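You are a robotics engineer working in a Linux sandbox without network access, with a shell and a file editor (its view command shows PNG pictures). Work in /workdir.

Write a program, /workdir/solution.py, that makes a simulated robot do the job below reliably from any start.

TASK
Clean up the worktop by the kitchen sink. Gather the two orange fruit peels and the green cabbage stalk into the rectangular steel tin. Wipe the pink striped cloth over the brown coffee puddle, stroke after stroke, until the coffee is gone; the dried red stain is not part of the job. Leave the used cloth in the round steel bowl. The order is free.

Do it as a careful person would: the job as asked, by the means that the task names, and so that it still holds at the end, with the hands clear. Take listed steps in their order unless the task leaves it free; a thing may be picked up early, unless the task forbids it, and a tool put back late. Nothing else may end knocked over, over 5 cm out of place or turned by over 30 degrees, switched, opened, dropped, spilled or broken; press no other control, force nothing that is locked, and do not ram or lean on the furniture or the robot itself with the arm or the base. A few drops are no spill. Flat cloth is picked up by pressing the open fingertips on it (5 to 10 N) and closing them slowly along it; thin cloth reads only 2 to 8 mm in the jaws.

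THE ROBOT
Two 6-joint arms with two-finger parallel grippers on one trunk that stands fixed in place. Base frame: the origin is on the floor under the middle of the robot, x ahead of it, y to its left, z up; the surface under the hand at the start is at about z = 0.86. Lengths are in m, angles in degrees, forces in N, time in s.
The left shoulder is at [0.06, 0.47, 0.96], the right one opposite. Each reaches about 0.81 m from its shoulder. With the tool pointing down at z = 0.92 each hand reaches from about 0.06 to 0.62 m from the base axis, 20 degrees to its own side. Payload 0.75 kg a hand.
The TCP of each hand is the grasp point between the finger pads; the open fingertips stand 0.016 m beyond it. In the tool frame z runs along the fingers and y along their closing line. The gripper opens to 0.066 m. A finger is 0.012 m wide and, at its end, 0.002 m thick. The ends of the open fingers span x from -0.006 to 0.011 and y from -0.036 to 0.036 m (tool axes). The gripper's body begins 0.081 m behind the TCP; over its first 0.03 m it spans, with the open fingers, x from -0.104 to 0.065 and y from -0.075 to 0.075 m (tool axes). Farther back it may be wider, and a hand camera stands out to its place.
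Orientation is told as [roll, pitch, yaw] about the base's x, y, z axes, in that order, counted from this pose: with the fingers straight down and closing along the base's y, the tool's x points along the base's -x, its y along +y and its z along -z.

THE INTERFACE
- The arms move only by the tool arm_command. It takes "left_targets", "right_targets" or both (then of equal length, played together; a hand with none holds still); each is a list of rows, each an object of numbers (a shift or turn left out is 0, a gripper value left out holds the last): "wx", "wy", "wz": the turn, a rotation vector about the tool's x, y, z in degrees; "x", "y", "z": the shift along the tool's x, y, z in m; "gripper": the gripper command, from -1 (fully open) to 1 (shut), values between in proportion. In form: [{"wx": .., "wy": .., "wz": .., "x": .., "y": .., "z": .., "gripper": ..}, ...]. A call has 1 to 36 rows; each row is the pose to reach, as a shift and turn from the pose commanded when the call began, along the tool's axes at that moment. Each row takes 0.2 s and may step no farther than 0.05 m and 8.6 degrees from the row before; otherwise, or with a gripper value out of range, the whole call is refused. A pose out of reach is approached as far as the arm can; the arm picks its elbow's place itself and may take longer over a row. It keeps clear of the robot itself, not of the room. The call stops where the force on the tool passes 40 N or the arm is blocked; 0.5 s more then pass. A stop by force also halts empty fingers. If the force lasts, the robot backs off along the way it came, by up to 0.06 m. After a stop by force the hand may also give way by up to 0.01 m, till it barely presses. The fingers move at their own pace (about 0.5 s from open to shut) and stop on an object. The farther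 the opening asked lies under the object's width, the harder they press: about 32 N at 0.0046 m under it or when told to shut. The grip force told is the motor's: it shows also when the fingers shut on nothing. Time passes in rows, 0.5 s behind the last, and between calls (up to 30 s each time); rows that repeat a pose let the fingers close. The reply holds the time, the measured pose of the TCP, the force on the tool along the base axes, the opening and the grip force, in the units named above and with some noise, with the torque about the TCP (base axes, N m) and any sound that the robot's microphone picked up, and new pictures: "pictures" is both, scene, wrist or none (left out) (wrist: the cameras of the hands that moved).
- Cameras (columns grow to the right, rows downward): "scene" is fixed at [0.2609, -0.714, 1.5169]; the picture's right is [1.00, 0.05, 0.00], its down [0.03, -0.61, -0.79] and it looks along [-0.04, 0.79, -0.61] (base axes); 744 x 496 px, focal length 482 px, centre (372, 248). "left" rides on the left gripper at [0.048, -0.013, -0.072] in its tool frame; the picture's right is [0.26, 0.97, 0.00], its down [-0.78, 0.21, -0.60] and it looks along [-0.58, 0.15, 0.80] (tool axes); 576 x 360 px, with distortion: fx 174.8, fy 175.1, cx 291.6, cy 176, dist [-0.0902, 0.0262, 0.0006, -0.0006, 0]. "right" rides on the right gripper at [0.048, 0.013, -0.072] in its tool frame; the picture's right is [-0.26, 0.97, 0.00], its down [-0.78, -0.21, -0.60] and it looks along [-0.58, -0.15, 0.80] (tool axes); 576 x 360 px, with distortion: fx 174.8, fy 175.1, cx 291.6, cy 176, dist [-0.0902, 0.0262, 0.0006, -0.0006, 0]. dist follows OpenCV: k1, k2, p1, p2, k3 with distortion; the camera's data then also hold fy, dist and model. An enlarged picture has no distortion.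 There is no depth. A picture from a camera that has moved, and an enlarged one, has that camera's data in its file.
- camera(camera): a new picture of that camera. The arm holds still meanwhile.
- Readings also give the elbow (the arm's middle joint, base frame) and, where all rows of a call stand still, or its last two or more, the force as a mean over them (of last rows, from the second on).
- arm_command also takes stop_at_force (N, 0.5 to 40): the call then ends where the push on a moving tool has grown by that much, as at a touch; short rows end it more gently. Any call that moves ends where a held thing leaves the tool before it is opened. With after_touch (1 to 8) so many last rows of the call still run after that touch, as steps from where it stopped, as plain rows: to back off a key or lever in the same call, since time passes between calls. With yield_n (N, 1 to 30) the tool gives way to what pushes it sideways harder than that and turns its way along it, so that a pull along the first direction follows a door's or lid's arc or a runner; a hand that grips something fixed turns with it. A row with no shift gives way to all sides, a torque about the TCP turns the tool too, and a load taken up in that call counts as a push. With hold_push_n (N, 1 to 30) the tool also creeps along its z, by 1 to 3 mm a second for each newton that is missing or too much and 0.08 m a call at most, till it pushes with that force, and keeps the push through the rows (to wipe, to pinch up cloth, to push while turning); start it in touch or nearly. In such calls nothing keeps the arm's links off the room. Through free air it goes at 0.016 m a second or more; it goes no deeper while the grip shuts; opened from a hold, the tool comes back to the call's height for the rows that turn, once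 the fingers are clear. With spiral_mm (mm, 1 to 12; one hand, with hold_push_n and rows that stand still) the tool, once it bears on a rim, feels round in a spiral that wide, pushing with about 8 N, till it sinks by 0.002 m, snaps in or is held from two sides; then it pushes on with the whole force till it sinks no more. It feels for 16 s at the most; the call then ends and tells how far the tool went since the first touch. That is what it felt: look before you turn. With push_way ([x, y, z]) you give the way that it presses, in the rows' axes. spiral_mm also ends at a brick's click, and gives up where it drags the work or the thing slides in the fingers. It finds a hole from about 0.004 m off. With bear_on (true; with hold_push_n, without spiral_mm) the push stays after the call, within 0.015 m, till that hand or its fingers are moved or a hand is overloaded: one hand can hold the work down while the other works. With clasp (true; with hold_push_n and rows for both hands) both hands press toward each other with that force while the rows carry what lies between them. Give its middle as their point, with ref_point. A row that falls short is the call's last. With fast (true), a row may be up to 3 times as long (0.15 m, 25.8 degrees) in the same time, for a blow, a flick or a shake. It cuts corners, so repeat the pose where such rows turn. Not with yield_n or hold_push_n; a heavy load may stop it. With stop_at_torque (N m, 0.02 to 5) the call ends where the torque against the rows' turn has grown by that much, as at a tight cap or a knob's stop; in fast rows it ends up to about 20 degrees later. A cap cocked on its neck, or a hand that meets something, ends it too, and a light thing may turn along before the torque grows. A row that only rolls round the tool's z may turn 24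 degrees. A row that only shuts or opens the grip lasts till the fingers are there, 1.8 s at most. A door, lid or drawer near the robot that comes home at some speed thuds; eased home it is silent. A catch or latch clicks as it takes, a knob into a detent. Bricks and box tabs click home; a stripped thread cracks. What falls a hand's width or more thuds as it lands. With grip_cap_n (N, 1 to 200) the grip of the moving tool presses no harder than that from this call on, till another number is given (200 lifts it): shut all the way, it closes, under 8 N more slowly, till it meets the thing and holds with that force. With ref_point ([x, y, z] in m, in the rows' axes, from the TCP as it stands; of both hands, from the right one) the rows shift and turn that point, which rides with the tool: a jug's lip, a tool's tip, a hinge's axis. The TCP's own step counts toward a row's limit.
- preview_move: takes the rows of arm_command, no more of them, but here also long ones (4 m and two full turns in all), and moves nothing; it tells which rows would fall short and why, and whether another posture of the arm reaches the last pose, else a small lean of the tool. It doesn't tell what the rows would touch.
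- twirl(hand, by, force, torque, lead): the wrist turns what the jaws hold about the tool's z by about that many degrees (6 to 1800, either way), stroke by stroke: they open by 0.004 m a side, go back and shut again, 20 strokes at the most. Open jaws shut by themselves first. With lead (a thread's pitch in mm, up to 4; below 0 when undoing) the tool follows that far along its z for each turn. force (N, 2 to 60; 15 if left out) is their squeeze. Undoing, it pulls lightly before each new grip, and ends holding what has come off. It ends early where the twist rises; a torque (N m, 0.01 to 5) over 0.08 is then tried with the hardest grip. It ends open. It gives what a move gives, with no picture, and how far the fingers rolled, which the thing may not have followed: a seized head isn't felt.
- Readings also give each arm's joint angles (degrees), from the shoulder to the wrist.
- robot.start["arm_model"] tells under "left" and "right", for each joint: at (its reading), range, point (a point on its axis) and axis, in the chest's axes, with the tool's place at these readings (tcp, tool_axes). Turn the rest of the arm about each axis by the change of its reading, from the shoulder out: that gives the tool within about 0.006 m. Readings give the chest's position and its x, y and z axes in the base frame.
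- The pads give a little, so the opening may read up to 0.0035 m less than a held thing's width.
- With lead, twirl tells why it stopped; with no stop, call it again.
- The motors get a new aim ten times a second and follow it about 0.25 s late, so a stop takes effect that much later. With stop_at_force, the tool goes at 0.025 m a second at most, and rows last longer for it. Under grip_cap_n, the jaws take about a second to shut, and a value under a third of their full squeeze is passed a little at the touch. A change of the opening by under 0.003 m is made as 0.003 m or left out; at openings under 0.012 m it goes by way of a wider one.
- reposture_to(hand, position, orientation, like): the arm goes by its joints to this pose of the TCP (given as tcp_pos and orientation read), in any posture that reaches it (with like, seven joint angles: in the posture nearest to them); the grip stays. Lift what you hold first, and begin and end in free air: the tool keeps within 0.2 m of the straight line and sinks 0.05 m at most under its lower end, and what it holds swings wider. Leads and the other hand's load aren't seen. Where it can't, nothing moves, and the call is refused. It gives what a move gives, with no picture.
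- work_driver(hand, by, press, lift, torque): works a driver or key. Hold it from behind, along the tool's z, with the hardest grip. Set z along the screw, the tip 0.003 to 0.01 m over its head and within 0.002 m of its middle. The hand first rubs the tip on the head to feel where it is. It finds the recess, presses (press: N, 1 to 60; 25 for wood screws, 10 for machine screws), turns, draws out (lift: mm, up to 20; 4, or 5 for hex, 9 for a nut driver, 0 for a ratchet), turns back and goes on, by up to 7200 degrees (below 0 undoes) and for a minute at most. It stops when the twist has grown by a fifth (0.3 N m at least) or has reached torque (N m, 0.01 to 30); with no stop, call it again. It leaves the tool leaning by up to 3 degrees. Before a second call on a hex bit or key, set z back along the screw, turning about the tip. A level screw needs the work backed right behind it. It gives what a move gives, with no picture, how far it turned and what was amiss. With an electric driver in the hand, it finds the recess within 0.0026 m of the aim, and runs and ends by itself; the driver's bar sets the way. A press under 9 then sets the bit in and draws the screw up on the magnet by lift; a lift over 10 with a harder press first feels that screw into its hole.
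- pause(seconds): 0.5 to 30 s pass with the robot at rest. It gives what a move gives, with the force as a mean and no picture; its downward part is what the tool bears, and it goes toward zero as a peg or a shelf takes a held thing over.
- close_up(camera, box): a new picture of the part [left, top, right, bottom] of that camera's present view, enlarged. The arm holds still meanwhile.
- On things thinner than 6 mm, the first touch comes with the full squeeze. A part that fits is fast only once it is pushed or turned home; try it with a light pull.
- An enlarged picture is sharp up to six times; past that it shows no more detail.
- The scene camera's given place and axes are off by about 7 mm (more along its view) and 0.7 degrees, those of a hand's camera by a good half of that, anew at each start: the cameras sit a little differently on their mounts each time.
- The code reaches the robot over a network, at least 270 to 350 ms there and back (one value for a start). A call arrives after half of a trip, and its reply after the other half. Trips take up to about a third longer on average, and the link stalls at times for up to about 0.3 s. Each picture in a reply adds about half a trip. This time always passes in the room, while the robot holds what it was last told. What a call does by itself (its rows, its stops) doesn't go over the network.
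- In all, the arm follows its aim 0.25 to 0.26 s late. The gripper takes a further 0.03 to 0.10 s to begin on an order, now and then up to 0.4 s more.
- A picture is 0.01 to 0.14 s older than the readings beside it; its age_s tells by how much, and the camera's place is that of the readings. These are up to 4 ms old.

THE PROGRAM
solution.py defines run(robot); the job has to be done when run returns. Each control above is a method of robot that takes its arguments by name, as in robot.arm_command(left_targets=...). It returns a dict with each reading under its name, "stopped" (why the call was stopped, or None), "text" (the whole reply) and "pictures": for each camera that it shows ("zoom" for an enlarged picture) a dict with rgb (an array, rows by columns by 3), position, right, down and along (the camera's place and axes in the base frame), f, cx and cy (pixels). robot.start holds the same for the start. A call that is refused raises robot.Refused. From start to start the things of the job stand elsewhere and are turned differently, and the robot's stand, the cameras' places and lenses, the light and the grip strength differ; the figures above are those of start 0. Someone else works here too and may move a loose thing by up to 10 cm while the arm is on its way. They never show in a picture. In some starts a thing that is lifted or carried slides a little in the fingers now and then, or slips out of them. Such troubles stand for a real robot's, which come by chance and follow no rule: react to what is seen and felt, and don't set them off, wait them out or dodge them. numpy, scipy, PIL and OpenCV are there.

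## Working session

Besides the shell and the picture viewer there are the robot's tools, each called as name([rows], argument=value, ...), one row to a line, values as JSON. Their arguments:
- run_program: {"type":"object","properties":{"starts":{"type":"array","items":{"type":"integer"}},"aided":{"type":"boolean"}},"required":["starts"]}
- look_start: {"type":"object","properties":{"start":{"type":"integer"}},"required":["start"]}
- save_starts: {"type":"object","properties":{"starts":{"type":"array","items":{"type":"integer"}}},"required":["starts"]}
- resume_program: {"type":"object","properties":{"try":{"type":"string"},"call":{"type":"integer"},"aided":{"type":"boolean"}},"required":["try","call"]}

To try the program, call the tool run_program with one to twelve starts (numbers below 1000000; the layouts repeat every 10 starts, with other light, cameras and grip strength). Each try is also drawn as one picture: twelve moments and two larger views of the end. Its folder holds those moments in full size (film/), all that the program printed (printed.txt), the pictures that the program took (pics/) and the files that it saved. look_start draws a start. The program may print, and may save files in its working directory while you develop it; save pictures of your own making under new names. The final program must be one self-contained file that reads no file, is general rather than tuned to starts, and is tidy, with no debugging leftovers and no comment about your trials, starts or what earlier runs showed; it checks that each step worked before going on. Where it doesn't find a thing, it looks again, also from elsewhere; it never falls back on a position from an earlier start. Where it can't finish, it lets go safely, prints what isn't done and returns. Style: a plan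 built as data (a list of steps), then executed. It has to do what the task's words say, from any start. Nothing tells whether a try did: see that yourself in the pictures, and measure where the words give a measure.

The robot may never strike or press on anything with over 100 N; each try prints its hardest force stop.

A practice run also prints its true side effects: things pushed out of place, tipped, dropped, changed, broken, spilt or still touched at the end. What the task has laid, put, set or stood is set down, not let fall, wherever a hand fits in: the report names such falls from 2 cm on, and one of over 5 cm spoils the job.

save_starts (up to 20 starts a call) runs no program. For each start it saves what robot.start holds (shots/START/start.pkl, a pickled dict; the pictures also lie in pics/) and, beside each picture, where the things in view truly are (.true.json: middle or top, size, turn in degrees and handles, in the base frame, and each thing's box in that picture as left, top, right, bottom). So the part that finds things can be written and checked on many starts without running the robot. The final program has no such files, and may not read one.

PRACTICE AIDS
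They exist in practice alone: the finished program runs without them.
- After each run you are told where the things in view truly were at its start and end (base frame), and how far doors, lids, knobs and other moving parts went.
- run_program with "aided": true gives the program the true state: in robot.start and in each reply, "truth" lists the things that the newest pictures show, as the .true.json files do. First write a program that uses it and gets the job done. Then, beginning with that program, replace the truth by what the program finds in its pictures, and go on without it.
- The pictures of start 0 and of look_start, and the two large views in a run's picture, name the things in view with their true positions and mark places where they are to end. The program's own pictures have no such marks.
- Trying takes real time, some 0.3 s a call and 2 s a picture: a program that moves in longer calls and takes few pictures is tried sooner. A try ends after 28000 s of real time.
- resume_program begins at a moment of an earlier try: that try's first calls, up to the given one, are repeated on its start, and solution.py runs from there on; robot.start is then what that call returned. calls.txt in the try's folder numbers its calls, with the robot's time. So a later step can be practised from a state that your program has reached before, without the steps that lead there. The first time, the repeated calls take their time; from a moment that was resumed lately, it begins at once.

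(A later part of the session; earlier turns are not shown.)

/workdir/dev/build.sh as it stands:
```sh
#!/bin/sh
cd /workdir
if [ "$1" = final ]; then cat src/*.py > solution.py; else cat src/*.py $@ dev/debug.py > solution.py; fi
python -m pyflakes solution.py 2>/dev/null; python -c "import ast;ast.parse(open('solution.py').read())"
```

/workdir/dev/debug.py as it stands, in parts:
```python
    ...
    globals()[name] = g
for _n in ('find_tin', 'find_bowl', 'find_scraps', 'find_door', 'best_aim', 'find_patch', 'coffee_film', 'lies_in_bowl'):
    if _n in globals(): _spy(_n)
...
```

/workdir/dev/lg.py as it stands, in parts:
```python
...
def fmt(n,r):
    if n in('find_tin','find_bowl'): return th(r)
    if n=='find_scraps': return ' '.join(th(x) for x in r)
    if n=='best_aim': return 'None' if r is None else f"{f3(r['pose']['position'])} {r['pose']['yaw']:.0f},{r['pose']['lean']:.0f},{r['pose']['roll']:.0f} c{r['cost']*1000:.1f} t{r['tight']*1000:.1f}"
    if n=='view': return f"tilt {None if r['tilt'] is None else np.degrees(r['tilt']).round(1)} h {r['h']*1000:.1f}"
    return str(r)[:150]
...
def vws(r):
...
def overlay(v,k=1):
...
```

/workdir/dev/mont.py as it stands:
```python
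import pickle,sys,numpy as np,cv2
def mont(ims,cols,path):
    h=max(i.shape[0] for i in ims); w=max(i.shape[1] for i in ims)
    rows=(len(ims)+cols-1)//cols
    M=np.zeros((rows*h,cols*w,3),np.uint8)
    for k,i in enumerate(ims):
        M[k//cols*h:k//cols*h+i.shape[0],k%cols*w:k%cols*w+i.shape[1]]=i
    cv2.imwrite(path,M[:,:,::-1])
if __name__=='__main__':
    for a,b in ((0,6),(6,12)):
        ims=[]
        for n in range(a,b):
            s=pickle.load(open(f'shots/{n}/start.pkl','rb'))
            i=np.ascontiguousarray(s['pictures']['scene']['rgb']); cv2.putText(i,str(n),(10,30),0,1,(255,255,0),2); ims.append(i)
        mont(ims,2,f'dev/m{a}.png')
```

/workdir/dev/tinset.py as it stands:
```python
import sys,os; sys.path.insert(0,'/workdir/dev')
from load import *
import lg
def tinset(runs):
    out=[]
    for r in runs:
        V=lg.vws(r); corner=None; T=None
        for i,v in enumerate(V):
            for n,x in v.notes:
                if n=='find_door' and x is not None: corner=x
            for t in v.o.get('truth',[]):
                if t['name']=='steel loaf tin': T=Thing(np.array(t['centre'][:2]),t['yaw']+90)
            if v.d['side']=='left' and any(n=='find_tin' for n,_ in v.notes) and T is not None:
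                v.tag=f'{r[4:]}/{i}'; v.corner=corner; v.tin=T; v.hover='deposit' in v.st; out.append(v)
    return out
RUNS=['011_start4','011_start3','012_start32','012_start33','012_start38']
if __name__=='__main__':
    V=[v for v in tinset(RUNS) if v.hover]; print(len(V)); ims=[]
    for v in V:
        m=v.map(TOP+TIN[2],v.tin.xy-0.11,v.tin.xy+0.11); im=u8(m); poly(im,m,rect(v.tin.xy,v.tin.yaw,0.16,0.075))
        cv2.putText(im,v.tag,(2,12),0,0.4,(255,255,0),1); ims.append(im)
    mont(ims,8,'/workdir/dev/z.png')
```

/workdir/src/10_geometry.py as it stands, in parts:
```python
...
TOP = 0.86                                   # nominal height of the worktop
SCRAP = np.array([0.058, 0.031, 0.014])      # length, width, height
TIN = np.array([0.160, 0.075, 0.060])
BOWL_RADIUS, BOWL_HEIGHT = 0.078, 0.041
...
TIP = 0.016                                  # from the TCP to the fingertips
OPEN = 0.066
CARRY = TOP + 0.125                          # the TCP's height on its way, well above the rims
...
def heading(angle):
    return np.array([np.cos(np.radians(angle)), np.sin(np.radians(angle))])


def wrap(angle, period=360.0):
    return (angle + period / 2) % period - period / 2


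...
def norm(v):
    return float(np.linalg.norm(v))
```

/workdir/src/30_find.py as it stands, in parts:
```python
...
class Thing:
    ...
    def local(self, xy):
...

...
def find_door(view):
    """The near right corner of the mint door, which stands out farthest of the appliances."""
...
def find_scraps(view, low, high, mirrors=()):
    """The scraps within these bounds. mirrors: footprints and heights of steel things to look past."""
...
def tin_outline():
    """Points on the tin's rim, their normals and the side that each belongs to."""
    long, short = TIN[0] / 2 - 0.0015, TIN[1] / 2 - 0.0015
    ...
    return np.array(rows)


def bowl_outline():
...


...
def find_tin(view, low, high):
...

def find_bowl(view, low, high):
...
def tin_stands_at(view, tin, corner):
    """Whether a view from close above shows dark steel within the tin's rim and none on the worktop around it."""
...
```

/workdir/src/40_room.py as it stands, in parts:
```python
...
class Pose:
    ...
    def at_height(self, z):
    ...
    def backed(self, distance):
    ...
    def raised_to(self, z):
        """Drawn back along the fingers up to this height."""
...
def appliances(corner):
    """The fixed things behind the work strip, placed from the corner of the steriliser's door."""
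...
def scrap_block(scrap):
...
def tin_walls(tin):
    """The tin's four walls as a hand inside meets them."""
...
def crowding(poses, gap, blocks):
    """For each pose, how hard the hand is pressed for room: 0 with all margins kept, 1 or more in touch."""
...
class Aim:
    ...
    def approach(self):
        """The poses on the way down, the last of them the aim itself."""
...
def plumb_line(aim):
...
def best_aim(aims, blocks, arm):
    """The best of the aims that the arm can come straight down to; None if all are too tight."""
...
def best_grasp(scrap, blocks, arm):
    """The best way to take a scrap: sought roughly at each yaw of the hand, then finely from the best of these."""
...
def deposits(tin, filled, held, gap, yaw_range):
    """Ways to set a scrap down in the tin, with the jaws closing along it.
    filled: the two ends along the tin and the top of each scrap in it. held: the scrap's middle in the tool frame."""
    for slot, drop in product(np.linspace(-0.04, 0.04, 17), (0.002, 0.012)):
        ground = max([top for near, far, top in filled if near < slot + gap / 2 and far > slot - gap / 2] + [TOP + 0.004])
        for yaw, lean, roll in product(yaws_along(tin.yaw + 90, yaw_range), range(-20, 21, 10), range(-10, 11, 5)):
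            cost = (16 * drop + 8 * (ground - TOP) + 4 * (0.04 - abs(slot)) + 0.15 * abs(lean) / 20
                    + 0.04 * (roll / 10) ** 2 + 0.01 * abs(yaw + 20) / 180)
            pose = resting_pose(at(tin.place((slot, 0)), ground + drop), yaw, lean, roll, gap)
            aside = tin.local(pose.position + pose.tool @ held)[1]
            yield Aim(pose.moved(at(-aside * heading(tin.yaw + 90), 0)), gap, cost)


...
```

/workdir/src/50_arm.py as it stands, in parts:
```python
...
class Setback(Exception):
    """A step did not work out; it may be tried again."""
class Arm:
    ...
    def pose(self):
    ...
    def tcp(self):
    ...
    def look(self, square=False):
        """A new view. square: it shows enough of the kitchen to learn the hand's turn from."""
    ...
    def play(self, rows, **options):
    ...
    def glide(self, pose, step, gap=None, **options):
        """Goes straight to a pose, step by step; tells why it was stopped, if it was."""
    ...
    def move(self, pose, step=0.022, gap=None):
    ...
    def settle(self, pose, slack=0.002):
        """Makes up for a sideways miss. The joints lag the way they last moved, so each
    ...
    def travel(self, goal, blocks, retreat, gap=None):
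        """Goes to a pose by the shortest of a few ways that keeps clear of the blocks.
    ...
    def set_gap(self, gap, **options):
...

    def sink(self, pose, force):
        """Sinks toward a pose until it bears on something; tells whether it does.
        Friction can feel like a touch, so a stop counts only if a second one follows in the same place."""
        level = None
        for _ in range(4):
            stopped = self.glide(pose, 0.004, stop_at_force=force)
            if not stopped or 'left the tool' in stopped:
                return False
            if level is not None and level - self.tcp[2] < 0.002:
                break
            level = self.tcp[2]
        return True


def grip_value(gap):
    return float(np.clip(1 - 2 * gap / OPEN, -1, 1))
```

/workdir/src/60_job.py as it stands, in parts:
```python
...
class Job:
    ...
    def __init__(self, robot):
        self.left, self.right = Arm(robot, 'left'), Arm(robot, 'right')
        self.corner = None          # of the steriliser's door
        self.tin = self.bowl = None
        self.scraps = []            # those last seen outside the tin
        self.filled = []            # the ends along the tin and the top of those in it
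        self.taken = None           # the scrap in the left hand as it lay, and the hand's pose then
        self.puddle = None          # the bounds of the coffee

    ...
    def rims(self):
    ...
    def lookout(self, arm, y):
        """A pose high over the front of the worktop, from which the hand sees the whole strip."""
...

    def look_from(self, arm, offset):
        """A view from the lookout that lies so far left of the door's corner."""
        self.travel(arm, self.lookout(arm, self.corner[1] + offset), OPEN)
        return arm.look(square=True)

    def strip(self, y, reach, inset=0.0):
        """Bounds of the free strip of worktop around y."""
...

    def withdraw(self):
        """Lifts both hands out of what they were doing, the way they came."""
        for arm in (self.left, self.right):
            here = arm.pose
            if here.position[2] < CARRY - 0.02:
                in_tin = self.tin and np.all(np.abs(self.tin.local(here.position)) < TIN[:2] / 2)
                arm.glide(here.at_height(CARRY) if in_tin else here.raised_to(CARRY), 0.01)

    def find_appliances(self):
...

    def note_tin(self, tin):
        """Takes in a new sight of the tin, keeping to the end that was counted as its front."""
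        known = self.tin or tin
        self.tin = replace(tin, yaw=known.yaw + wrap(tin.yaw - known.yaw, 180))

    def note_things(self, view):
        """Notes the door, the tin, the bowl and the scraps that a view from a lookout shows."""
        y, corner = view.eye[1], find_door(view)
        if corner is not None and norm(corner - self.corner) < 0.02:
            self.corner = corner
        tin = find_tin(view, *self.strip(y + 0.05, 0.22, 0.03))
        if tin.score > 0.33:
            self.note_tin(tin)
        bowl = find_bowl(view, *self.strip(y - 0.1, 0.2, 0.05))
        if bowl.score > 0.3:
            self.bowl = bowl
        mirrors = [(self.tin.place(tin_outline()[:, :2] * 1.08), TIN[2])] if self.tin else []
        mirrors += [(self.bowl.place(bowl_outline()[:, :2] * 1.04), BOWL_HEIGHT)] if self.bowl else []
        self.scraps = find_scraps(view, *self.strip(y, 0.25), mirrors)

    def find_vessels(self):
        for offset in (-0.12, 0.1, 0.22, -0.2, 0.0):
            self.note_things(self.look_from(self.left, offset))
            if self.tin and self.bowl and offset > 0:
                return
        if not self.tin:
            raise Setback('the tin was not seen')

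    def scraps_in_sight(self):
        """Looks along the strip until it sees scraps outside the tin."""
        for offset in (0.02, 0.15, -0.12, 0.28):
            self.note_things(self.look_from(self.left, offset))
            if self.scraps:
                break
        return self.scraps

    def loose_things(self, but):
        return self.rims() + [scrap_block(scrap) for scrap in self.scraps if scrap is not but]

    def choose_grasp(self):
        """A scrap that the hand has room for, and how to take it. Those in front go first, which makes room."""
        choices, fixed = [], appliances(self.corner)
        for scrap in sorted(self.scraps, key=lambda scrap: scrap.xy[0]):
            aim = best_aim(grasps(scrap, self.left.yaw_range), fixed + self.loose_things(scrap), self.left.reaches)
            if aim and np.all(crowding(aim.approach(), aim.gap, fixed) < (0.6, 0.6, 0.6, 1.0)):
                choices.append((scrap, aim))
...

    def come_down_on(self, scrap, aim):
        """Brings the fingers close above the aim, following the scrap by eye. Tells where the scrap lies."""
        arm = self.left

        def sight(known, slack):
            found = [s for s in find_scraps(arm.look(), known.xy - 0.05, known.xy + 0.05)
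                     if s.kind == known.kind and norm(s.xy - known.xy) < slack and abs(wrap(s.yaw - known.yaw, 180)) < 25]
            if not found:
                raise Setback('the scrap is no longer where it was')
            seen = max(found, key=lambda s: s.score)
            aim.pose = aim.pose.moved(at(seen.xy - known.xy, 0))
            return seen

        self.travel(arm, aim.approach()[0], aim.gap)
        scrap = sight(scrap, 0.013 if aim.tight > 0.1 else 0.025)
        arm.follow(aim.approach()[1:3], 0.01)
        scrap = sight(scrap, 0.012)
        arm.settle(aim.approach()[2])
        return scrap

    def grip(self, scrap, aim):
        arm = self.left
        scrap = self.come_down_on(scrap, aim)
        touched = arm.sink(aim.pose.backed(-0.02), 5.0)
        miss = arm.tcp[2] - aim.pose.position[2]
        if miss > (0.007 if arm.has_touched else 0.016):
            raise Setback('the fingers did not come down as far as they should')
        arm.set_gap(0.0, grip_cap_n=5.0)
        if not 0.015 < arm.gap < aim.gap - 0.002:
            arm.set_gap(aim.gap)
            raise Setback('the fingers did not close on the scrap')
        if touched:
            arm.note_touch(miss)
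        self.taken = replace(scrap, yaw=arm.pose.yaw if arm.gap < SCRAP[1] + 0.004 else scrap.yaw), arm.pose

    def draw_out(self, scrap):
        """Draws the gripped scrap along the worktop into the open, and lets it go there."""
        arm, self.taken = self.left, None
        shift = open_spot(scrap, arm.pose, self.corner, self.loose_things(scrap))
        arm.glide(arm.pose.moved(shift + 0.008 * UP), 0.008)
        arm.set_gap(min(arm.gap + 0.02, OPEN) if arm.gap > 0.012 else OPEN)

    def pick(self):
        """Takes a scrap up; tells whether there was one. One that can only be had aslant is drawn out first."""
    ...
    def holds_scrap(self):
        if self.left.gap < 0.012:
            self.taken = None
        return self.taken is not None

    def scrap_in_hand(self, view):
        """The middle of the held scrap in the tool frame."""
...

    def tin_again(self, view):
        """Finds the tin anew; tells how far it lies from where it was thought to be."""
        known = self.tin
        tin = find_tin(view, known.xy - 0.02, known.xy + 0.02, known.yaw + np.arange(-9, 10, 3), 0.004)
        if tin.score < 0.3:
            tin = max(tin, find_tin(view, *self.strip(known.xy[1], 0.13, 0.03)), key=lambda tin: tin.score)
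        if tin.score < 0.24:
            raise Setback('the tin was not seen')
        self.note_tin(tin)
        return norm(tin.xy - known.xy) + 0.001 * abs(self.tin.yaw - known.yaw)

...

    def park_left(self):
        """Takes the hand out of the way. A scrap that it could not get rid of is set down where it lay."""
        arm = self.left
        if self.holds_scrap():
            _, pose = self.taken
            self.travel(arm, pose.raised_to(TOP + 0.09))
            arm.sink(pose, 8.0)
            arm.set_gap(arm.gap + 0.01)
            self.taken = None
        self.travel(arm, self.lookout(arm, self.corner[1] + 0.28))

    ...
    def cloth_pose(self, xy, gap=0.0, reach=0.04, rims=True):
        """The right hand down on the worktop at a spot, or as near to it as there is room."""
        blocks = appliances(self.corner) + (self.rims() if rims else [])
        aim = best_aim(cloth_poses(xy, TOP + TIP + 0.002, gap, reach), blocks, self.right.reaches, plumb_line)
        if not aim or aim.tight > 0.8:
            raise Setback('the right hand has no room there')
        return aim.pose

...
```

```bash
cd /workdir && python - <<'E'
s=open('src/50_arm.py').read()
a=s.index('    def sink(self'); b=s.index('def grip_value')
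s=s[:a]+'''    def sink(self, pose, force):
        """Sinks toward a pose until it is there or bears on something; tells whether it bears on something.
        Friction can feel like a touch, so it goes on until a further try gets no deeper."""
        for _ in range(4):
            level = self.tcp[2]
            stopped = self.glide(pose, 0.004, stop_at_force=force)
            if 'left the tool' in (stopped or '') or self.tcp[2] < pose.position[2] + 0.004:
                return False
            if level - self.tcp[2] < 0.002:
                break
        return True

    def press_on(self, force):
        """Creeps on along the fingers with a light push, which the joints' friction does not stop."""
        self.play([{}] * 12, hold_push_n=force)


'''+s[b:]
open('src/50_arm.py','w').write(s)

s=open('src/60_job.py').read()
s=s.replace('''        self.taken = None           # the scrap in the left hand as it lay, and the hand's pose then
''','''        self.gathered = 0           # how many have gone into it
        self.taken = None           # the scrap in the left hand as it lay, and the hand's pose then
''')
s=s.replace('''    def look_from(self, arm, offset):
        """A view from the lookout that lies so far left of the door's corner."""
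        self.travel(arm, self.lookout(arm, self.corner[1] + offset), OPEN)''','''    def look_from(self, arm, offset, gap=OPEN):
        """A view from the lookout that lies so far left of the door's corner."""
        self.travel(arm, self.lookout(arm, self.corner[1] + offset), gap)''')
s=s.replace('''    def withdraw(self):
        """Lifts both hands out of what they were doing, the way they came."""
        for arm in (self.left, self.right):
            here = arm.pose
            if here.position[2] < CARRY - 0.02:
                in_tin = self.tin and np.all(np.abs(self.tin.local(here.position)) < TIN[:2] / 2)
                arm.glide(here.at_height(CARRY) if in_tin else here.raised_to(CARRY), 0.01)
''','''    def over_tin(self, arm):
        return self.tin is not None and np.all(np.abs(self.tin.local(arm.tcp)) < TIN[:2] / 2)

    def withdraw(self):
        """Lifts both hands out of what they were doing, the way they came."""
        for arm in (self.left, self.right):
            here = arm.pose
            if here.position[2] < CARRY - 0.02:
                arm.glide(here.at_height(CARRY) if self.over_tin(arm) else here.raised_to(CARRY), 0.01)
''')
a=s.index('    def note_tin(self'); b=s.index('    def come_down_on')
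s=s[:a]+'''    def note_things(self, view):
        """Notes the door, the tin, the bowl and the scraps that a view from a lookout shows.
        Tells whether the tin was among them."""
        y, corner = view.eye[1], find_door(view)
        if corner is not None and norm(corner - self.corner) < 0.02:
            self.corner = corner
        tin = find_tin(view, *self.strip(y + 0.05, 0.22, 0.03))
        if tin.score > 0.33:
            front = (self.tin or tin).yaw
            self.tin = replace(tin, yaw=front + wrap(tin.yaw - front, 180))
        bowl = find_bowl(view, *self.strip(y - 0.1, 0.2, 0.05))
        if bowl.score > 0.3:
            self.bowl = bowl
        mirrors = [(self.tin.place(tin_outline()[:, :2] * 1.08), TIN[2])] if self.tin else []
        mirrors += [(self.bowl.place(bowl_outline()[:, :2] * 1.04), BOWL_HEIGHT)] if self.bowl else []
        self.scraps = find_scraps(view, *self.strip(y, 0.25), mirrors)
        return tin.score > 0.33

    def find_vessels(self):
        for offset in (-0.12, 0.1, 0.22, -0.2, 0.0):
            self.note_things(self.look_from(self.left, offset))
            if self.tin and self.bowl and offset > 0:
                return
        if not self.tin:
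            raise Setback('the tin was not seen')

    def scraps_in_sight(self):
        """Looks along the strip until it sees scraps outside the tin."""
        for offset in (0.02, 0.15, -0.12, 0.28):
            self.note_things(self.look_from(self.left, offset))
            if self.scraps:
                break
        return self.scraps

    def loose_things(self, but):
        return self.rims() + [scrap_block(scrap) for scrap in self.scraps if scrap is not but]

    def choose_grasp(self):
        """A scrap that the hand has room for, and how to take it. Those in front go first, which makes room."""
        choices, fixed = [], appliances(self.corner)
        for scrap in sorted(self.scraps, key=lambda scrap: scrap.xy[0]):
            aim = best_grasp(scrap, fixed + self.loose_things(scrap), self.left)
            if aim.badness < 3 and crowding(aim.approach(), aim.gap, fixed).max() < 1:
                choices.append((scrap, aim))
                if aim.badness < 0.2:
                    break
        if not choices:
            raise Setback('the hand has no room at any scrap')
        return min(choices, key=lambda choice: choice[1].badness)

'''+s[b:]
s=s.replace('''        touched = arm.sink(aim.pose.backed(-0.02), 5.0)
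        miss = arm.tcp[2] - aim.pose.position[2]
''','''        touched = arm.sink(aim.pose.backed(-0.02), 5.0)
        if arm.tcp[2] - aim.pose.position[2] > 0.005:
            arm.press_on(3.0)
        miss = arm.tcp[2] - aim.pose.position[2]
''')
s=s.replace("if not 0.015 < arm.gap < aim.gap - 0.002:","if not 0.008 < arm.gap < aim.gap - 0.002:")
s=s.replace("if arm.gap > 0.012 else OPEN","if arm.gap > 0.008 else OPEN")
s=s.replace('''        if self.left.gap < 0.012:
            self.taken = None
''','''        if self.taken and self.left.gap < 0.008:
            self.taken = None
            self.gathered += self.over_tin(self.left)
''')
a=s.index('    def tin_again(self'); b=s.index('    def park_left')
s=s[:a]+'''    def tin_has_moved(self):
        """Looks for the tin anew, past the scrap in the hand; tells whether it is somewhere else now."""
        known = self.tin
        for aside in (-0.12, 0.12, -0.2, 0.2):
            if self.note_things(self.look_from(self.left, known.xy[1] - self.corner[1] + aside, None)):
                return norm(self.tin.xy - known.xy) > 0.012
        raise Setback('the tin was not seen')

    def deposit(self, watch_tin):
        """Sets the held scrap down in the tin. watch_tin: on the way down, make sure that the tin is still there."""
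        arm = self.left
        width, held = arm.gap, self.scrap_in_hand(arm.look())
        gap = min(width + 0.009, OPEN)
        aim = best_aim(deposits(self.tin, self.filled, held, gap, arm.yaw_range),
                       appliances(self.corner) + tin_walls(self.tin), arm)
        if not aim or crowding(plumb_line(aim), gap, appliances(self.corner)).max() > 0.7:
            raise Setback('the hand has no room over the tin')
        low = aim.pose.at_height(max(TOP + TIN[2] + TIP + 0.024, aim.pose.position[2] + 0.02))
        self.travel(arm, aim.pose.at_height(TOP + 0.17))
        arm.move(low, 0.012)
        if watch_tin and not tin_stands_at(arm.look(), self.tin, self.corner):
            raise Setback('the tin does not seem to be where it was')
        arm.settle(low)
        arm.sink(aim.pose, 8.0)
        if arm.tcp[2] - aim.pose.position[2] > 0.016:
            raise Setback('the scrap did not go down into the tin')
        middle = arm.tcp + arm.pose.tool @ held
        arm.set_gap(gap)
        self.taken, self.gathered = None, self.gathered + 1
        place = self.tin.local(middle)[0]
        self.filled.append((place - width / 2, place + width / 2, middle[2] + SCRAP[2] / 2 - 0.003))
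        arm.move(arm.pose.at_height(CARRY + 0.01), 0.01)

    def gather_scrap(self):
        """Takes one scrap to the tin; tells whether there was one."""
        if self.holds_scrap():
            self.deposit(watch_tin=self.tin_has_moved())
        elif self.pick():
            self.deposit(watch_tin=True)
        else:
            return False
        return True

    def gather_the_rest(self):
        """Makes sure that no scrap is left outside the tin, and that none is missing."""
        if all(self.gather_scrap() for _ in range(3)):
            raise Setback('there are still scraps outside the tin')
        if self.gathered < 3:
            raise Setback(f'only {self.gathered} of the scraps went into the tin, and no other is in sight')

'''+s[b:]
s=s.replace("blocks, self.right.reaches, plumb_line)","blocks, self.right)")
open('src/60_job.py','w').write(s)

s=open('src/40_room.py').read()
s=s.replace('''            cost = (16 * drop + 8 * (ground - TOP) + 4 * (0.04 - abs(slot)) + 0.15 * abs(lean) / 20
                    + 0.04 * (roll / 10) ** 2 + 0.01 * abs(yaw + 20) / 180)''','''            cost = (16 * drop + 8 * (ground - TOP) + place + 0.15 * abs(lean) / 20
                    + 0.04 * (roll / 10) ** 2 + 0.01 * abs(yaw + 20) / 180)''')
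s=s.replace('''        ground = max([top for near, far, top in filled if near < slot + gap / 2 and far > slot - gap / 2] + [TOP + 0.004])
''','''        below = [top for near, far, top in filled if near < slot + gap / 2 and far > slot - gap / 2]
        ground = max(below + [TOP + 0.004])
        place = 0.1 + 2 * abs(slot) if below else 4 * (0.04 - abs(slot))      # fill the ends, heap up the middle
''')
open('src/40_room.py','w').write(s)
s=open('dev/debug.py').read()
s=s.replace("'best_aim', 'find_patch'","'best_aim', 'best_grasp', 'tin_stands_at', 'find_patch'")
open('dev/debug.py','w').write(s)
s=open('dev/lg.py').read()
s=s.replace("if n=='best_aim':","if n in('best_aim','best_grasp'):")
open('dev/lg.py','w').write(s)
E
cat dev/only_scraps.py; dev/build.sh; cat > dev/t4.py <<'E'
import sys; sys.path.insert(0,'/workdir/dev')
from tinset import *
for v in tinset(RUNS):
    if v.hover and v.tcp[2]<1.0:
        t=Thing(v.tin.xy-[0.003,0.002],v.tin.yaw)
        print(v.tag,tin_stands_at(v,t,v.corner),*[''.join('x.'[int(tin_stands_at(v,Thing(t.xy+d*heading(a),t.yaw),v.corner))] for a in (0,60,90,120,180,240,270,300)) for d in (0.035,0.06,0.09)])
E
python dev/t4.py
```

```text
PLAN = PLAN[:5]
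start4/8 True xx..xxxx xxxxxxxx xxxx.xxx
start4/14 True xxx.xxxx xxxxxxxx xxxx.xxx
start4/20 True xx..xxxx xxxxxxxx xxxx.xxx
start3/11 True xxx.xxxx x.xxxxxx x.xxxxxx
start3/17 True xxxxxxxx x.xxxxxx xxxxxxxx
start3/29 True x.xxxxxx xxxxxxxx xxxxxxxx
start32/8 True ....xxxx .xxxxxxx .xxx.xxx
start32/11 True x...xxxx .xxxxxxx .xxx.xxx
start32/17 True x.xxxxxx xxxxxxxx .xxx.xxx
start32/29 True x...xxxx xxxxxxxx .xxx.xxx
start32/32 True xxxxxx.. .xxxxxxx .xx.xxxx
start33/8 True xxx.xxxx xxxxxxxx xxxxxxxx
start33/14 True xxx.xxxx xxxxxxxx x.xxxxxx
start33/23 True xxx..xxx x.xxx.xx xxxxxxxx
start38/8 True .xxxx... xxxxxxxx .xxxxxxx
start38/11 True ..xxxxx. xxxxxxxx xxxxxxxx
start38/14 True ..xxxxxx xxxxxxxx .xxxxxxx
start38/23 True .xxxx... xxxx.xx. xxxxxxxx
```

```bash
cd /workdir && python - <<'E'
s=open('src/60_job.py').read()
s=s.replace('''        self.travel(arm, aim.pose.at_height(TOP + 0.17))
        arm.move(low, 0.012)
        if watch_tin and not tin_stands_at(arm.look(), self.tin, self.corner):
            raise Setback('the tin does not seem to be where it was')
''','''        self.travel(arm, aim.pose.at_height(TOP + 0.17))
        in_place = not watch_tin or tin_stands_at(arm.look(), self.tin, self.corner)
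        arm.move(low, 0.012)
        if not in_place or (watch_tin and not tin_stands_at(arm.look(), self.tin, self.corner)):
            raise Setback('the tin does not seem to be where it was')
''')
open('src/60_job.py','w').write(s)
E
dev/build.sh dev/only_scraps.py
```

```text
(no output)
```

run_program(starts=[48,44,42,40], aided=true)

```text
start 48: the program ran to its end; ended at 256 s after 119 calls; force stops 0; side effects: none; picture: runs/013_start48/film.png
truly, at the start (base frame, m): fruit peel middle [0.229, 0.049, 0.867], turned -90.0 degrees; steel loaf tin middle [0.304, 0.197, 0.89], turned 77.0 degrees; cabbage stalk middle [0.29, 0.066, 0.867], turned 15.0 degrees; fruit peel middle [0.376, 0.033, 0.867], turned 173.0 degrees; dish cloth middle [0.303, -0.253, 0.861], its own corners [[0.229, -0.173, 0.861], [0.224, -0.322, 0.862], [0.374, -0.33, 0.861], [0.378, -0.18, 0.862]], 100% lying open; scrap bowl middle [0.29, -0.08, 0.88], turned -90.0 degrees; UV steriliser start button middle [0.424, 0.11, 1.175], slid to -0.0 (shut 0.0, open 0.002); food waste dryer start button middle [0.418, -0.28, 1.03], slid to -0.0 (shut 0.0, open 0.002); steriliser door middle [0.416, 0.226, 1.009], turned to 0.0 degrees (shut 0.0, open 100.0); food waste dryer lid middle [0.548, -0.22, 1.124], turned to -0.0 degrees (shut 0.0, open 95.0); food waste dryer middle [0.55, -0.22, 0.97], turned -90.0 degrees; UV steriliser middle [0.565, 0.23, 1.035], turned -90.0 degrees
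truly, at the end (base frame, m): steel loaf tin middle [0.304, 0.197, 0.89], turned 77.0 degrees; fruit peel middle [0.376, 0.033, 0.867], turned 173.0 degrees; dish cloth middle [0.303, -0.253, 0.861], its own corners [[0.229, -0.173, 0.861], [0.224, -0.322, 0.862], [0.374, -0.33, 0.861], [0.378, -0.18, 0.862]], 100% lying open; scrap bowl middle [0.29, -0.08, 0.88], turned -90.0 degrees; food waste dryer start button middle [0.418, -0.28, 1.03], slid to -0.0 (shut 0.0, open 0.002); UV steriliser start button middle [0.424, 0.11, 1.175], slid to -0.0 (shut 0.0, open 0.002); steriliser door middle [0.416, 0.226, 1.009], turned to 0.0 degrees (shut 0.0, open 100.0); food waste dryer middle [0.55, -0.22, 0.97], turned -90.0 degrees; food waste dryer lid middle [0.548, -0.22, 1.124], turned to -0.0 degrees (shut 0.0, open 95.0); dishwasher program dial middle [0.206, -0.148, 0.737], turned to 0.0 degrees (shut 0.0, open 240.0); UV steriliser middle [0.565, 0.23, 1.035], turned -90.0 degrees; cutlery drawer middle [0.411, 0.311, 0.718], slid to 0.0 (shut 0.0, open 0.39)
truly, parts that move: UV steriliser start button slides from 0 (shut) to 2 (open) mm: -0 at the start, -0 to -0 on the way, -0 at the end; food waste dryer start button slides from 0 (shut) to 2 (open) mm: -0 at the start, -0 to -0 on the way, -0 at the end; steriliser door turns from 0 (shut) to 100 (open) degrees: 0 at the start, 0 to 0 on the way, 0 at the end; food waste dryer lid turns from 0 (shut) to 95 (open) degrees: -0 at the start, -0 to -0 on the way, -0 at the end; dishwasher program dial turns from 0 (shut) to 240 (open) degrees: 0 at the start, 0 to 0 on the way, 0 at the end; dial turns from 0 (shut) to 355 (open) degrees: 0 at the start, 0 to 0 on the way, 0 at the end; cutlery drawer slides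 from 0 (shut) to 390 (open) mm: 0 at the start, 0 to 0 on the way, 0 at the end; utensil drawer slides from 0 (shut) to 390 (open) mm: 0 at the start, 0 to 0 on the way, 0 at the end
gather the first scrap: the tin does not seem to be where it was
gather the second scrap: the tin does not seem to be where it was
gather the third scrap: the scrap is no longer where it was
gather the third scrap: the scrap is no longer where it was
gather the third scrap: the scrap is no longer where it was
gather the third scrap: the scrap is no longer where it was
gather the third scrap: the scrap is no longer where it was
Not done: gather the third scrap
cpu 41 s

start 44: the program ran to its end; ended at 235 s after 108 calls; force stops 0; side effects: none; picture: runs/013_start44/film.png
truly, at the start (base frame, m): fruit peel middle [0.27, 0.118, 0.867], turned -103.0 degrees; steel loaf tin middle [0.351, 0.287, 0.89], turned 119.0 degrees; cabbage stalk middle [0.334, 0.104, 0.867], turned -90.0 degrees; fruit peel middle [0.42, 0.122, 0.867], turned -114.0 degrees; dish cloth middle [0.353, -0.203, 0.861], its own corners [[0.279, -0.123, 0.861], [0.274, -0.272, 0.862], [0.424, -0.28, 0.861], [0.428, -0.13, 0.862]], 100% lying open; scrap bowl middle [0.337, -0.038, 0.88], turned 179.0 degrees; UV steriliser start button middle [0.474, 0.16, 1.175], slid to -0.0 (shut 0.0, open 0.002); food waste dryer start button middle [0.468, -0.23, 1.03], slid to -0.0 (shut 0.0, open 0.002); steriliser door middle [0.466, 0.276, 1.009], turned to 0.0 degrees (shut 0.0, open 100.0); food waste dryer lid middle [0.598, -0.17, 1.124], turned to -0.0 degrees (shut 0.0, open 95.0); food waste dryer middle [0.6, -0.17, 0.97], turned -90.0 degrees; dishwasher program dial middle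 [0.256, -0.098, 0.737], turned to 0.0 degrees (shut 0.0, open 240.0); UV steriliser middle [0.615, 0.28, 1.035], turned -90.0 degrees
truly, at the end (base frame, m): fruit peel middle [0.326, 0.272, 0.871], turned -63.0 degrees; steel loaf tin middle [0.351, 0.287, 0.89], turned 119.0 degrees; cabbage stalk middle [0.379, 0.304, 0.871], turned -57.0 degrees; fruit peel middle [0.42, 0.122, 0.867], turned -114.0 degrees; dish cloth middle [0.353, -0.203, 0.861], its own corners [[0.279, -0.123, 0.861], [0.274, -0.272, 0.862], [0.424, -0.28, 0.861], [0.428, -0.13, 0.862]], 100% lying open; scrap bowl middle [0.337, -0.038, 0.88], turned 179.0 degrees; steriliser door middle [0.466, 0.276, 1.009], turned to 0.0 degrees (shut 0.0, open 100.0); UV steriliser start button middle [0.474, 0.16, 1.175], slid to -0.0 (shut 0.0, open 0.002); food waste dryer start button middle [0.468, -0.23, 1.03], slid to -0.0 (shut 0.0, open 0.002); dishwasher program dial middle [0.256, -0.098, 0.737], turned to 0.0 degrees (shut 0.0, open 240.0); UV steriliser middle [0.615, 0.28, 1.035], turned -90.0 degrees; food waste dryer middle [0.6, -0.17, 0.97], turned -90.0 degrees; cutlery drawer middle [0.461, 0.361, 0.718], slid to 0.0 (shut 0.0, open 0.39); food waste dryer lid middle [0.598, -0.17, 1.124], turned to -0.0 degrees (shut 0.0, open 95.0)
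truly, parts that move: UV steriliser start button slides from 0 (shut) to 2 (open) mm: -0 at the start, -0 to -0 on the way, -0 at the end; food waste dryer start button slides from 0 (shut) to 2 (open) mm: -0 at the start, -0 to -0 on the way, -0 at the end; steriliser door turns from 0 (shut) to 100 (open) degrees: 0 at the start, 0 to 0 on the way, 0 at the end; food waste dryer lid turns from 0 (shut) to 95 (open) degrees: -0 at the start, -0 to -0 on the way, -0 at the end; dishwasher program dial turns from 0 (shut) to 240 (open) degrees: 0 at the start, 0 to 0 on the way, 0 at the end; dial turns from 0 (shut) to 355 (open) degrees: 0 at the start, 0 to 0 on the way, 0 at the end; cutlery drawer slides from 0 (shut) to 390 (open) mm: 0 at the start, 0 to 0 on the way, 0 at the end; utensil drawer slides from 0 (shut) to 390 (open) mm: 0 at the start, 0 to 0 on the way, 0 at the end
gather the second scrap: the tin does not seem to be where it was
gather the third scrap: the scrap is no longer where it was
gather the third scrap: the scrap is no longer where it was
gather the third scrap: the scrap is no longer where it was
gather the third scrap: the scrap is no longer where it was
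gather the third scrap: the scrap is no longer where it was
Not done: gather the third scrap
cpu 29 s

start 42: the program ran to its end; ended at 228 s after 101 calls; force stops 0; side effects: none; picture: runs/013_start42/film.png
truly, at the start (base frame, m): fruit peel middle [0.279, 0.099, 0.867], turned -90.0 degrees; steel loaf tin middle [0.341, 0.222, 0.89], turned -86.0 degrees; cabbage stalk middle [0.334, 0.104, 0.867], turned -90.0 degrees; fruit peel middle [0.402, 0.091, 0.867], turned 30.0 degrees; dish cloth middle [0.353, -0.203, 0.861], its own corners [[0.279, -0.123, 0.861], [0.274, -0.272, 0.862], [0.424, -0.28, 0.861], [0.428, -0.13, 0.862]], 100% lying open; scrap bowl middle [0.34, -0.03, 0.88], turned -90.0 degrees; food waste dryer start button middle [0.468, -0.23, 1.03], slid to -0.0 (shut 0.0, open 0.002); UV steriliser start button middle [0.473, 0.16, 1.175], slid to -0.0 (shut 0.0, open 0.002); steriliser door middle [0.466, 0.276, 1.009], turned to 0.0 degrees (shut 0.0, open 100.0); food waste dryer lid middle [0.598, -0.17, 1.124], turned to -0.0 degrees (shut 0.0, open 95.0); food waste dryer middle [0.6, -0.17, 0.97], turned -90.0 degrees; dishwasher program dial middle [0.256, -0.098, 0.737], turned to 0.0 degrees (shut 0.0, open 240.0); UV steriliser middle [0.615, 0.28, 1.035], turned -90.0 degrees
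truly, at the end (base frame, m): fruit peel middle [0.296, 0.208, 0.888], turned -51.0 degrees; steel loaf tin middle [0.336, 0.223, 0.89], turned -86.0 degrees; cabbage stalk middle [0.357, 0.223, 0.871], turned -87.0 degrees; fruit peel middle [0.402, 0.091, 0.867], turned 30.0 degrees; dish cloth middle [0.353, -0.203, 0.861], its own corners [[0.279, -0.123, 0.861], [0.274, -0.272, 0.862], [0.424, -0.28, 0.861], [0.428, -0.13, 0.862]], 100% lying open; scrap bowl middle [0.34, -0.03, 0.88], turned -90.0 degrees; UV steriliser start button middle [0.473, 0.16, 1.175], slid to -0.0 (shut 0.0, open 0.002); steriliser door middle [0.466, 0.276, 1.009], turned to 0.0 degrees (shut 0.0, open 100.0); food waste dryer start button middle [0.468, -0.23, 1.03], slid to -0.0 (shut 0.0, open 0.002); dishwasher program dial middle [0.256, -0.098, 0.737], turned to 0.0 degrees (shut 0.0, open 240.0); food waste dryer middle [0.6, -0.17, 0.97], turned -90.0 degrees; food waste dryer lid middle [0.598, -0.17, 1.124], turned to -0.0 degrees (shut 0.0, open 95.0); UV steriliser middle [0.615, 0.28, 1.035], turned -90.0 degrees; cutlery drawer middle [0.461, 0.361, 0.718], slid to 0.0 (shut 0.0, open 0.39); UV steriliser cord middle [0.807, 0.095, 0.89]
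truly, parts that move: food waste dryer start button slides from 0 (shut) to 2 (open) mm: -0 at the start, -0 to -0 on the way, -0 at the end; UV steriliser start button slides from 0 (shut) to 2 (open) mm: -0 at the start, -0 to -0 on the way, -0 at the end; steriliser door turns from 0 (shut) to 100 (open) degrees: 0 at the start, 0 to 0 on the way, 0 at the end; food waste dryer lid turns from 0 (shut) to 95 (open) degrees: -0 at the start, -0 to -0 on the way, -0 at the end; dishwasher program dial turns from 0 (shut) to 240 (open) degrees: 0 at the start, 0 to 0 on the way, 0 at the end; cutlery drawer slides from 0 (shut) to 390 (open) mm: 0 at the start, 0 to 0 on the way, 0 at the end; utensil drawer slides from 0 (shut) to 390 (open) mm: 0 at the start, 0 to 0 on the way, 0 at the end; dial turns from 0 (shut) to 355 (open) degrees: 0 at the start, 0 to 0 on the way, 0 at the end
gather the second scrap: the tin does not seem to be where it was
gather the third scrap: the scrap is no longer where it was
gather the third scrap: the scrap is no longer where it was
gather the third scrap: the scrap is no longer where it was
gather the third scrap: the scrap is no longer where it was
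gather the third scrap: the scrap is no longer where it was
Not done: gather the third scrap
cpu 29 s

start 40: the program ran to its end; ended at 248 s after 111 calls; force stops 0; side effects: none; picture: runs/013_start40/film.png
truly, at the start (base frame, m): fruit peel middle [0.274, 0.105, 0.867], turned -106.0 degrees; steel loaf tin middle [0.374, 0.268, 0.89], turned 46.0 degrees; cabbage stalk middle [0.334, 0.104, 0.867], turned -90.0 degrees; fruit peel middle [0.403, 0.114, 0.867], turned -63.0 degrees; dish cloth middle [0.353, -0.203, 0.861], its own corners [[0.279, -0.123, 0.861], [0.274, -0.272, 0.862], [0.424, -0.28, 0.861], [0.428, -0.13, 0.862]], 100% lying open; scrap bowl middle [0.34, -0.03, 0.88], turned -90.0 degrees; UV steriliser start button middle [0.474, 0.16, 1.175], slid to -0.0 (shut 0.0, open 0.002); food waste dryer start button middle [0.468, -0.23, 1.03], slid to -0.0 (shut 0.0, open 0.002); steriliser door middle [0.466, 0.276, 1.009], turned to 0.0 degrees (shut 0.0, open 100.0); food waste dryer lid middle [0.598, -0.17, 1.124], turned to -0.0 degrees (shut 0.0, open 95.0); food waste dryer middle [0.6, -0.17, 0.97], turned -90.0 degrees; UV steriliser middle [0.615, 0.28, 1.035], turned -90.0 degrees; dishwasher program dial middle [0.256, -0.098, 0.737], turned to 0.0 degrees (shut 0.0, open 240.0)
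truly, at the end (base frame, m): fruit peel middle [0.338, 0.297, 0.871], turned -138.0 degrees; steel loaf tin middle [0.374, 0.268, 0.89], turned 46.0 degrees; cabbage stalk middle [0.362, 0.273, 0.871], turned -136.0 degrees; fruit peel middle [0.378, 0.239, 0.883], turned -63.0 degrees; dish cloth middle [0.353, -0.203, 0.861], its own corners [[0.279, -0.123, 0.861], [0.274, -0.272, 0.862], [0.424, -0.28, 0.861], [0.428, -0.13, 0.862]], 100% lying open; scrap bowl middle [0.34, -0.03, 0.88], turned -90.0 degrees; steriliser door middle [0.466, 0.276, 1.009], turned to 0.0 degrees (shut 0.0, open 100.0); UV steriliser start button middle [0.474, 0.16, 1.175], slid to -0.0 (shut 0.0, open 0.002); food waste dryer start button middle [0.468, -0.23, 1.03], slid to -0.0 (shut 0.0, open 0.002); UV steriliser middle [0.615, 0.28, 1.035], turned -90.0 degrees; cutlery drawer middle [0.461, 0.361, 0.718], slid to 0.0 (shut 0.0, open 0.39); dial middle [0.43, 0.58, 0.908], turned to 0.0 degrees (shut 0.0, open 355.0); kitchen timer middle [0.43, 0.58, 0.877], turned -90.0 degrees; pepper mill middle [0.55, 0.55, 0.95], turned -90.0 degrees; food waste dryer lid middle [0.598, -0.17, 1.124], turned to -0.0 degrees (shut 0.0, open 95.0); gas hob front left knob middle [0.365, 0.675, 0.88], turned to 0.0 degrees (shut 0.0, open 160.0)
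truly, parts that move: UV steriliser start button slides from 0 (shut) to 2 (open) mm: -0 at the start, -0 to -0 on the way, -0 at the end; food waste dryer start button slides from 0 (shut) to 2 (open) mm: -0 at the start, -0 to -0 on the way, -0 at the end; steriliser door turns from 0 (shut) to 100 (open) degrees: 0 at the start, 0 to 0 on the way, 0 at the end; food waste dryer lid turns from 0 (shut) to 95 (open) degrees: -0 at the start, -0 to -0 on the way, -0 at the end; dishwasher program dial turns from 0 (shut) to 240 (open) degrees: 0 at the start, 0 to 0 on the way, 0 at the end; dial turns from 0 (shut) to 355 (open) degrees: 0 at the start, 0 to 0 on the way, 0 at the end; cutlery drawer slides from 0 (shut) to 390 (open) mm: 0 at the start, 0 to 0 on the way, 0 at the end; utensil drawer slides from 0 (shut) to 390 (open) mm: 0 at the start, 0 to 0 on the way, 0 at the end
gather the first scrap: the tin does not seem to be where it was
gather the second scrap: the tin does not seem to be where it was
gather the third scrap: the tin does not seem to be where it was
All done.
cpu 18 s
```

```bash
cd /workdir && python dev/lg.py 013_start42 0 130 | cut -c1-170 | grep -v "find_door\|find_bowl" | sed 's/ C(3[^ ]*.*//' | head -110
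```

```text
1 r attempt/find_appliances (239,-348,1118) (0,-13,18) F (6,7,10) g66.0/0 
2 l attempt/find_appliances (242,94,1116) (1,-17,-15) F (7,-18,10) g66.0/0 
3 PIC0 attempt/find_appliances TRUE p(279,99,867)-90.0 T(341,222,890)-86.0 s(334,104,867)-90.0 p(402,91,867)30.0
5 PIC1 find_vessels/look_from 
       find_tin (330,212)5° s0.53
       find_scraps p(393,82)34° s0.80 p(274,92)-87° s0.80 s(328,98)-88° s0.69
7 PIC2 find_vessels/look_from 
       find_tin (338,214)4° s0.65
       find_scraps p(277,94)87° s0.79 p(398,81)36° s0.58 s(332,98)89° s0.71
9 PIC3 scraps_in_sight/look_from 
       find_tin (332,211)5° s0.50
       find_scraps p(396,82)35° s0.79 p(276,93)88° s0.81 s(330,98)89° s0.71
       best_grasp (276,91,876) -92,0,0 c4.0 t0.0
12 PIC4 come_down_on/sight 
       find_scraps p(276,96)89° s0.78 s(328,100)-89° s0.68
13 l come_down_on/follow (276,91,903) (4,0,-95) F (2,-3,7) g48.9/0 
14 PIC5 come_down_on/sight 
       find_scraps p(275,98)88° s0.69 s(327,99)-90° s0.42
15 l settle/follow (277,94,899) (3,0,-95) F (2,-6,6) g48.9/0 
16 l grip/sink (277,95,876) (3,0,-95) F (-2,5,-2) g48.9/0 row 10 (left hand): force
17 l grip/sink (276,96,876) (3,0,-95) F (-3,2,0) g48.9/0 row 2 (left hand): force
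18 l grip/set_gap (276,96,876) (3,0,-95) F (-3,3,0) g28.8/6 
       touch miss -3.1 offsets [-1.1  0.9 -1.2  2.8  2.4  0.2] 1.5
19 l gather_scrap/pick (275,99,886) (2,2,-95) F (-1,0,-10) g28.8/5 
20 l gather_scrap/pick (277,96,985) (2,2,-95) F (0,0,-10) g28.8/5 
21 PIC6 gather_scrap/deposit TRUE p(279,100,977)-91.0^2 T(341,222,890)-86.0 s(334,104,867)-90.0 p(402,91,867)30.0
       best_aim (294,210,885) -85,0,-10 c107.6 t2.7
23 PIC7 gather_scrap/deposit TRUE p(298,203,1029)-80.0^10 T(341,222,890)-86.0 s(334,104,867)-90.0 p(402,91,867)30.0
       tin_stands_at True
24 l gather_scrap/deposit (297,212,970) (-6,-1,-86) F (1,-1,7) g28.5/4 
25 PIC8 gather_scrap/deposit TRUE p(297,211,963)-78.0^9 T(341,222,890)-86.0 s(334,104,867)-90.0 p(402,91,867)30.0
       tin_stands_at True
26 l settle/follow (298,212,957) (-6,0,-87) F (2,-1,6) g28.5/4 
27 l deposit/sink (297,208,884) (-6,0,-87) F (3,-1,9) g28.2/3 
28 l deposit/set_gap (298,209,882) (-6,0,-87) F (3,-2,7) g37.8/0 
29 l gather_scrap/deposit (296,210,975) (-8,2,-87) F (0,0,-10) g37.8/0 
31 PIC9 scraps_in_sight/look_from TRUE p(296,208,888)-51.0^60 T(336,223,890)-86.0 s(334,104,867)-90.0 p(402,91,867)30.0
       find_tin (327,214)4° s0.47
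       find_scraps p(397,82)36° s0.81 s(331,99)90° s0.73
       best_grasp (331,94,877) -90,15,0 c12.3 t0.0
34 PIC10 come_down_on/sight 
       find_scraps s(330,102)89° s0.79
35 l come_down_on/follow (331,86,904) (3,14,-92) F (12,-21,0) g49.8/0 
36 PIC11 come_down_on/sight 
       find_scraps s(330,102)-90° s0.74
37 l settle/follow (332,89,900) (3,15,-92) F (12,-22,0) g49.8/0 
38 l grip/sink (333,95,876) (4,13,-92) F (-1,1,0) g49.8/0 row 11 (left hand): force
39 l grip/sink (333,95,876) (4,13,-92) F (-1,1,-1) g49.8/0 row 2 (left hand): force
40 l grip/set_gap (333,97,876) (4,14,-91) F (-3,3,1) g29.1/4 
       touch miss -2.1 offsets [-1.1  0.5 -0.8  2.8  2.4  0.2] 1.3
41 l pick/draw_out (326,98,876) (4,14,-91) F (12,-19,0) g29.4/4 
42 l draw_out/set_gap (324,98,875) (3,14,-91) F (8,-14,-3) g49.2/0 
46 PIC12 scraps_in_sight/look_from TRUE p(296,208,888)-51.0^60 T(336,223,890)-86.0 s(328,106,867)-90.0 p(402,91,867)30.0
       find_tin (326,218)3° s0.44
       find_scraps p(396,85)37° s0.80 s(324,102)89° s0.72
       best_grasp (324,100,876) -91,0,0 c4.0 t0.0
49 PIC13 come_down_on/sight 
       find_scraps s(324,105)89° s0.79
50 l come_down_on/follow (328,99,900) (3,0,-93) F (2,-3,6) g48.0/0 
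51 PIC14 come_down_on/sight 
       find_scraps s(324,105)88° s0.74
52 l grip/sink (327,97,875) (3,0,-94) F (2,-3,1) g48.0/0 row 9 (left hand): force
53 l grip/sink (327,97,875) (4,0,-94) F (-1,0,1) g48.3/1 row 3 (left hand): force
54 l grip/set_gap (327,97,875) (3,0,-94) F (-2,1,0) g29.4/6 
       touch miss -0.4 offsets [-1.1  0.5 -0.8  2.8  2.5  0.2] 1.4
55 l gather_scrap/pick (324,101,884) (2,1,-94) F (-2,0,-11) g29.4/6 
56 l gather_scrap/pick (326,98,985) (2,1,-94) F (-1,0,-9) g29.4/6 
57 PIC15 gather_scrap/deposit TRUE p(296,208,888)-51.0^60 T(336,223,890)-86.0 s(328,107,977)-91.0^2 p(402,91,867)30.0
       best_aim (352,217,883) -87,-10,0 c202.7 t9.6
62 PIC16 gather_scrap/deposit TRUE p(296,208,888)-51.0^60 T(336,223,890)-86.0 s(358,220,1019)-86.0^10 p(402,91,867)30.0
       tin_stands_at False
63 l gather_scrap/deposit (360,213,965) (4,-9,-89) F (3,-1,7) g29.4/6 
65 PIC17 tin_has_moved/look_from TRUE p(296,208,888)-51.0^60 T(336,223,890)-86.0 s(271,108,1091)-15.0^11 p(402,91,867)30.0
       find_tin (326,218)3° s0.45
       find_scraps 
66 PIC18 gather_scrap/deposit 
       best_aim (351,216,882) -87,0,0 c127.7 t32.2
68 l gather_scrap/deposit (356,214,960) (4,0,-89) F (1,-2,7) g29.1/5 
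69 l deposit/sink (357,216,881) (4,1,-89) F (3,-2,6) g29.1/6 
70 l deposit/set_gap (357,216,881) (4,1,-89) F (-1,0,5) g38.1/0 
71 l gather_scrap/deposit (355,219,976) (2,3,-89) F (0,0,-9) g38.1/0 
73 PIC19 scraps_in_sight/look_from TRUE p(296,208,888)-51.0^60 T(336,223,890)-86.0 s(357,223,871)-87.0 p(402,91,867)30.0
       find_tin (326,217)3° s0.46
       find_scraps p(396,85)36° s0.80
       best_grasp (393,80,878) -124,22,1 c88.7 t12.2
76 PIC20 come_down_on/sight 
       find_scraps 
77 l attempt/withdraw (365,34,1007) (4,24,-125) F (-14,31,-11) g54.0/0 
79 PIC21 scraps_in_sight/look_from 
       find_tin (326,218)4° s0.48
       find_scraps p(395,85)35° s0.81
       best_grasp (392,80,878) -124,22,2 c92.1 t21.9
82 PIC22 come_down_on/sight 
       find_scraps 
83 l attempt/withdraw (369,41,985) (5,24,-125) F (-15,30,-8) g54.0/0 
85 PIC23 scraps_in_sight/look_from 
       find_tin (326,219)3° s0.47
       find_scraps p(395,85)36° s0.80
       best_grasp (392,81,878) -124,22,2 c84.6 t17.2
88 PIC24 come_down_on/sight 
       find_scraps 
89 l attempt/withdraw (368,42,982) (4,24,-126) F (-14,29,-8) g54.0/0 
91 PIC25 scraps_in_sight/look_from 
       find_tin (326,219)3° s0.47
       find_scraps p(395,85)37° s0.82
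       best_grasp (392,81,878) -124,22,2 c84.7 t8.4
94 PIC26 come_down_on/sight 
       find_scraps 
95 l attempt/withdraw (368,43,983) (5,24,-125) F (-13,29,-8) g54.3/0 
97 PIC27 scraps_in_sight/look_from 
```

```bash
cd /workdir && python -c "
import sys; sys.path.insert(0,'dev')
import lg
from load import *
ims=[]
for r,sel in (('013_start42',[7,8,9,16,20]),('013_start48',None),('013_start44',None)):
    V=lg.vws(r)
    if sel is None: sel=[i for i,v in enumerate(V) if 'sight' in v.st.split('/')[-2] and not v.notes[0][1]][:2]
    for i in sel:
        im=lg.overlay(V[i]); cv2.putText(im,f'{r} {i}',(4,350),0,0.5,(255,255,0),1); ims.append(im); print(r,i,V[i].tcp.round(3),V[i].d['angles'].round())
mont(ims,3,'dev/z.png')
"
```

```text
013_start42 7 [0.296 0.203 1.039] [-86.  -2. -10.]
013_start42 8 [0.294 0.212 0.974] [-84.  -1.  -9.]
013_start42 9 [0.261 0.135 1.118] [-16. -13.   0.]
013_start42 16 [0.353 0.218 1.029] [-87. -10.   0.]
013_start42 20 [0.372 0.055 0.932] [-125.   23.   -1.]
013_start48 22 [0.365 0.018 0.885] [-148.   23.   -6.]
013_start48 25 [0.366 0.018 0.904] [-148.   21.   -3.]
013_start44 18 [0.396 0.118 0.902] [-155.   37.    4.]
013_start44 21 [0.397 0.118 0.904] [-154.   37.    4.]
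```

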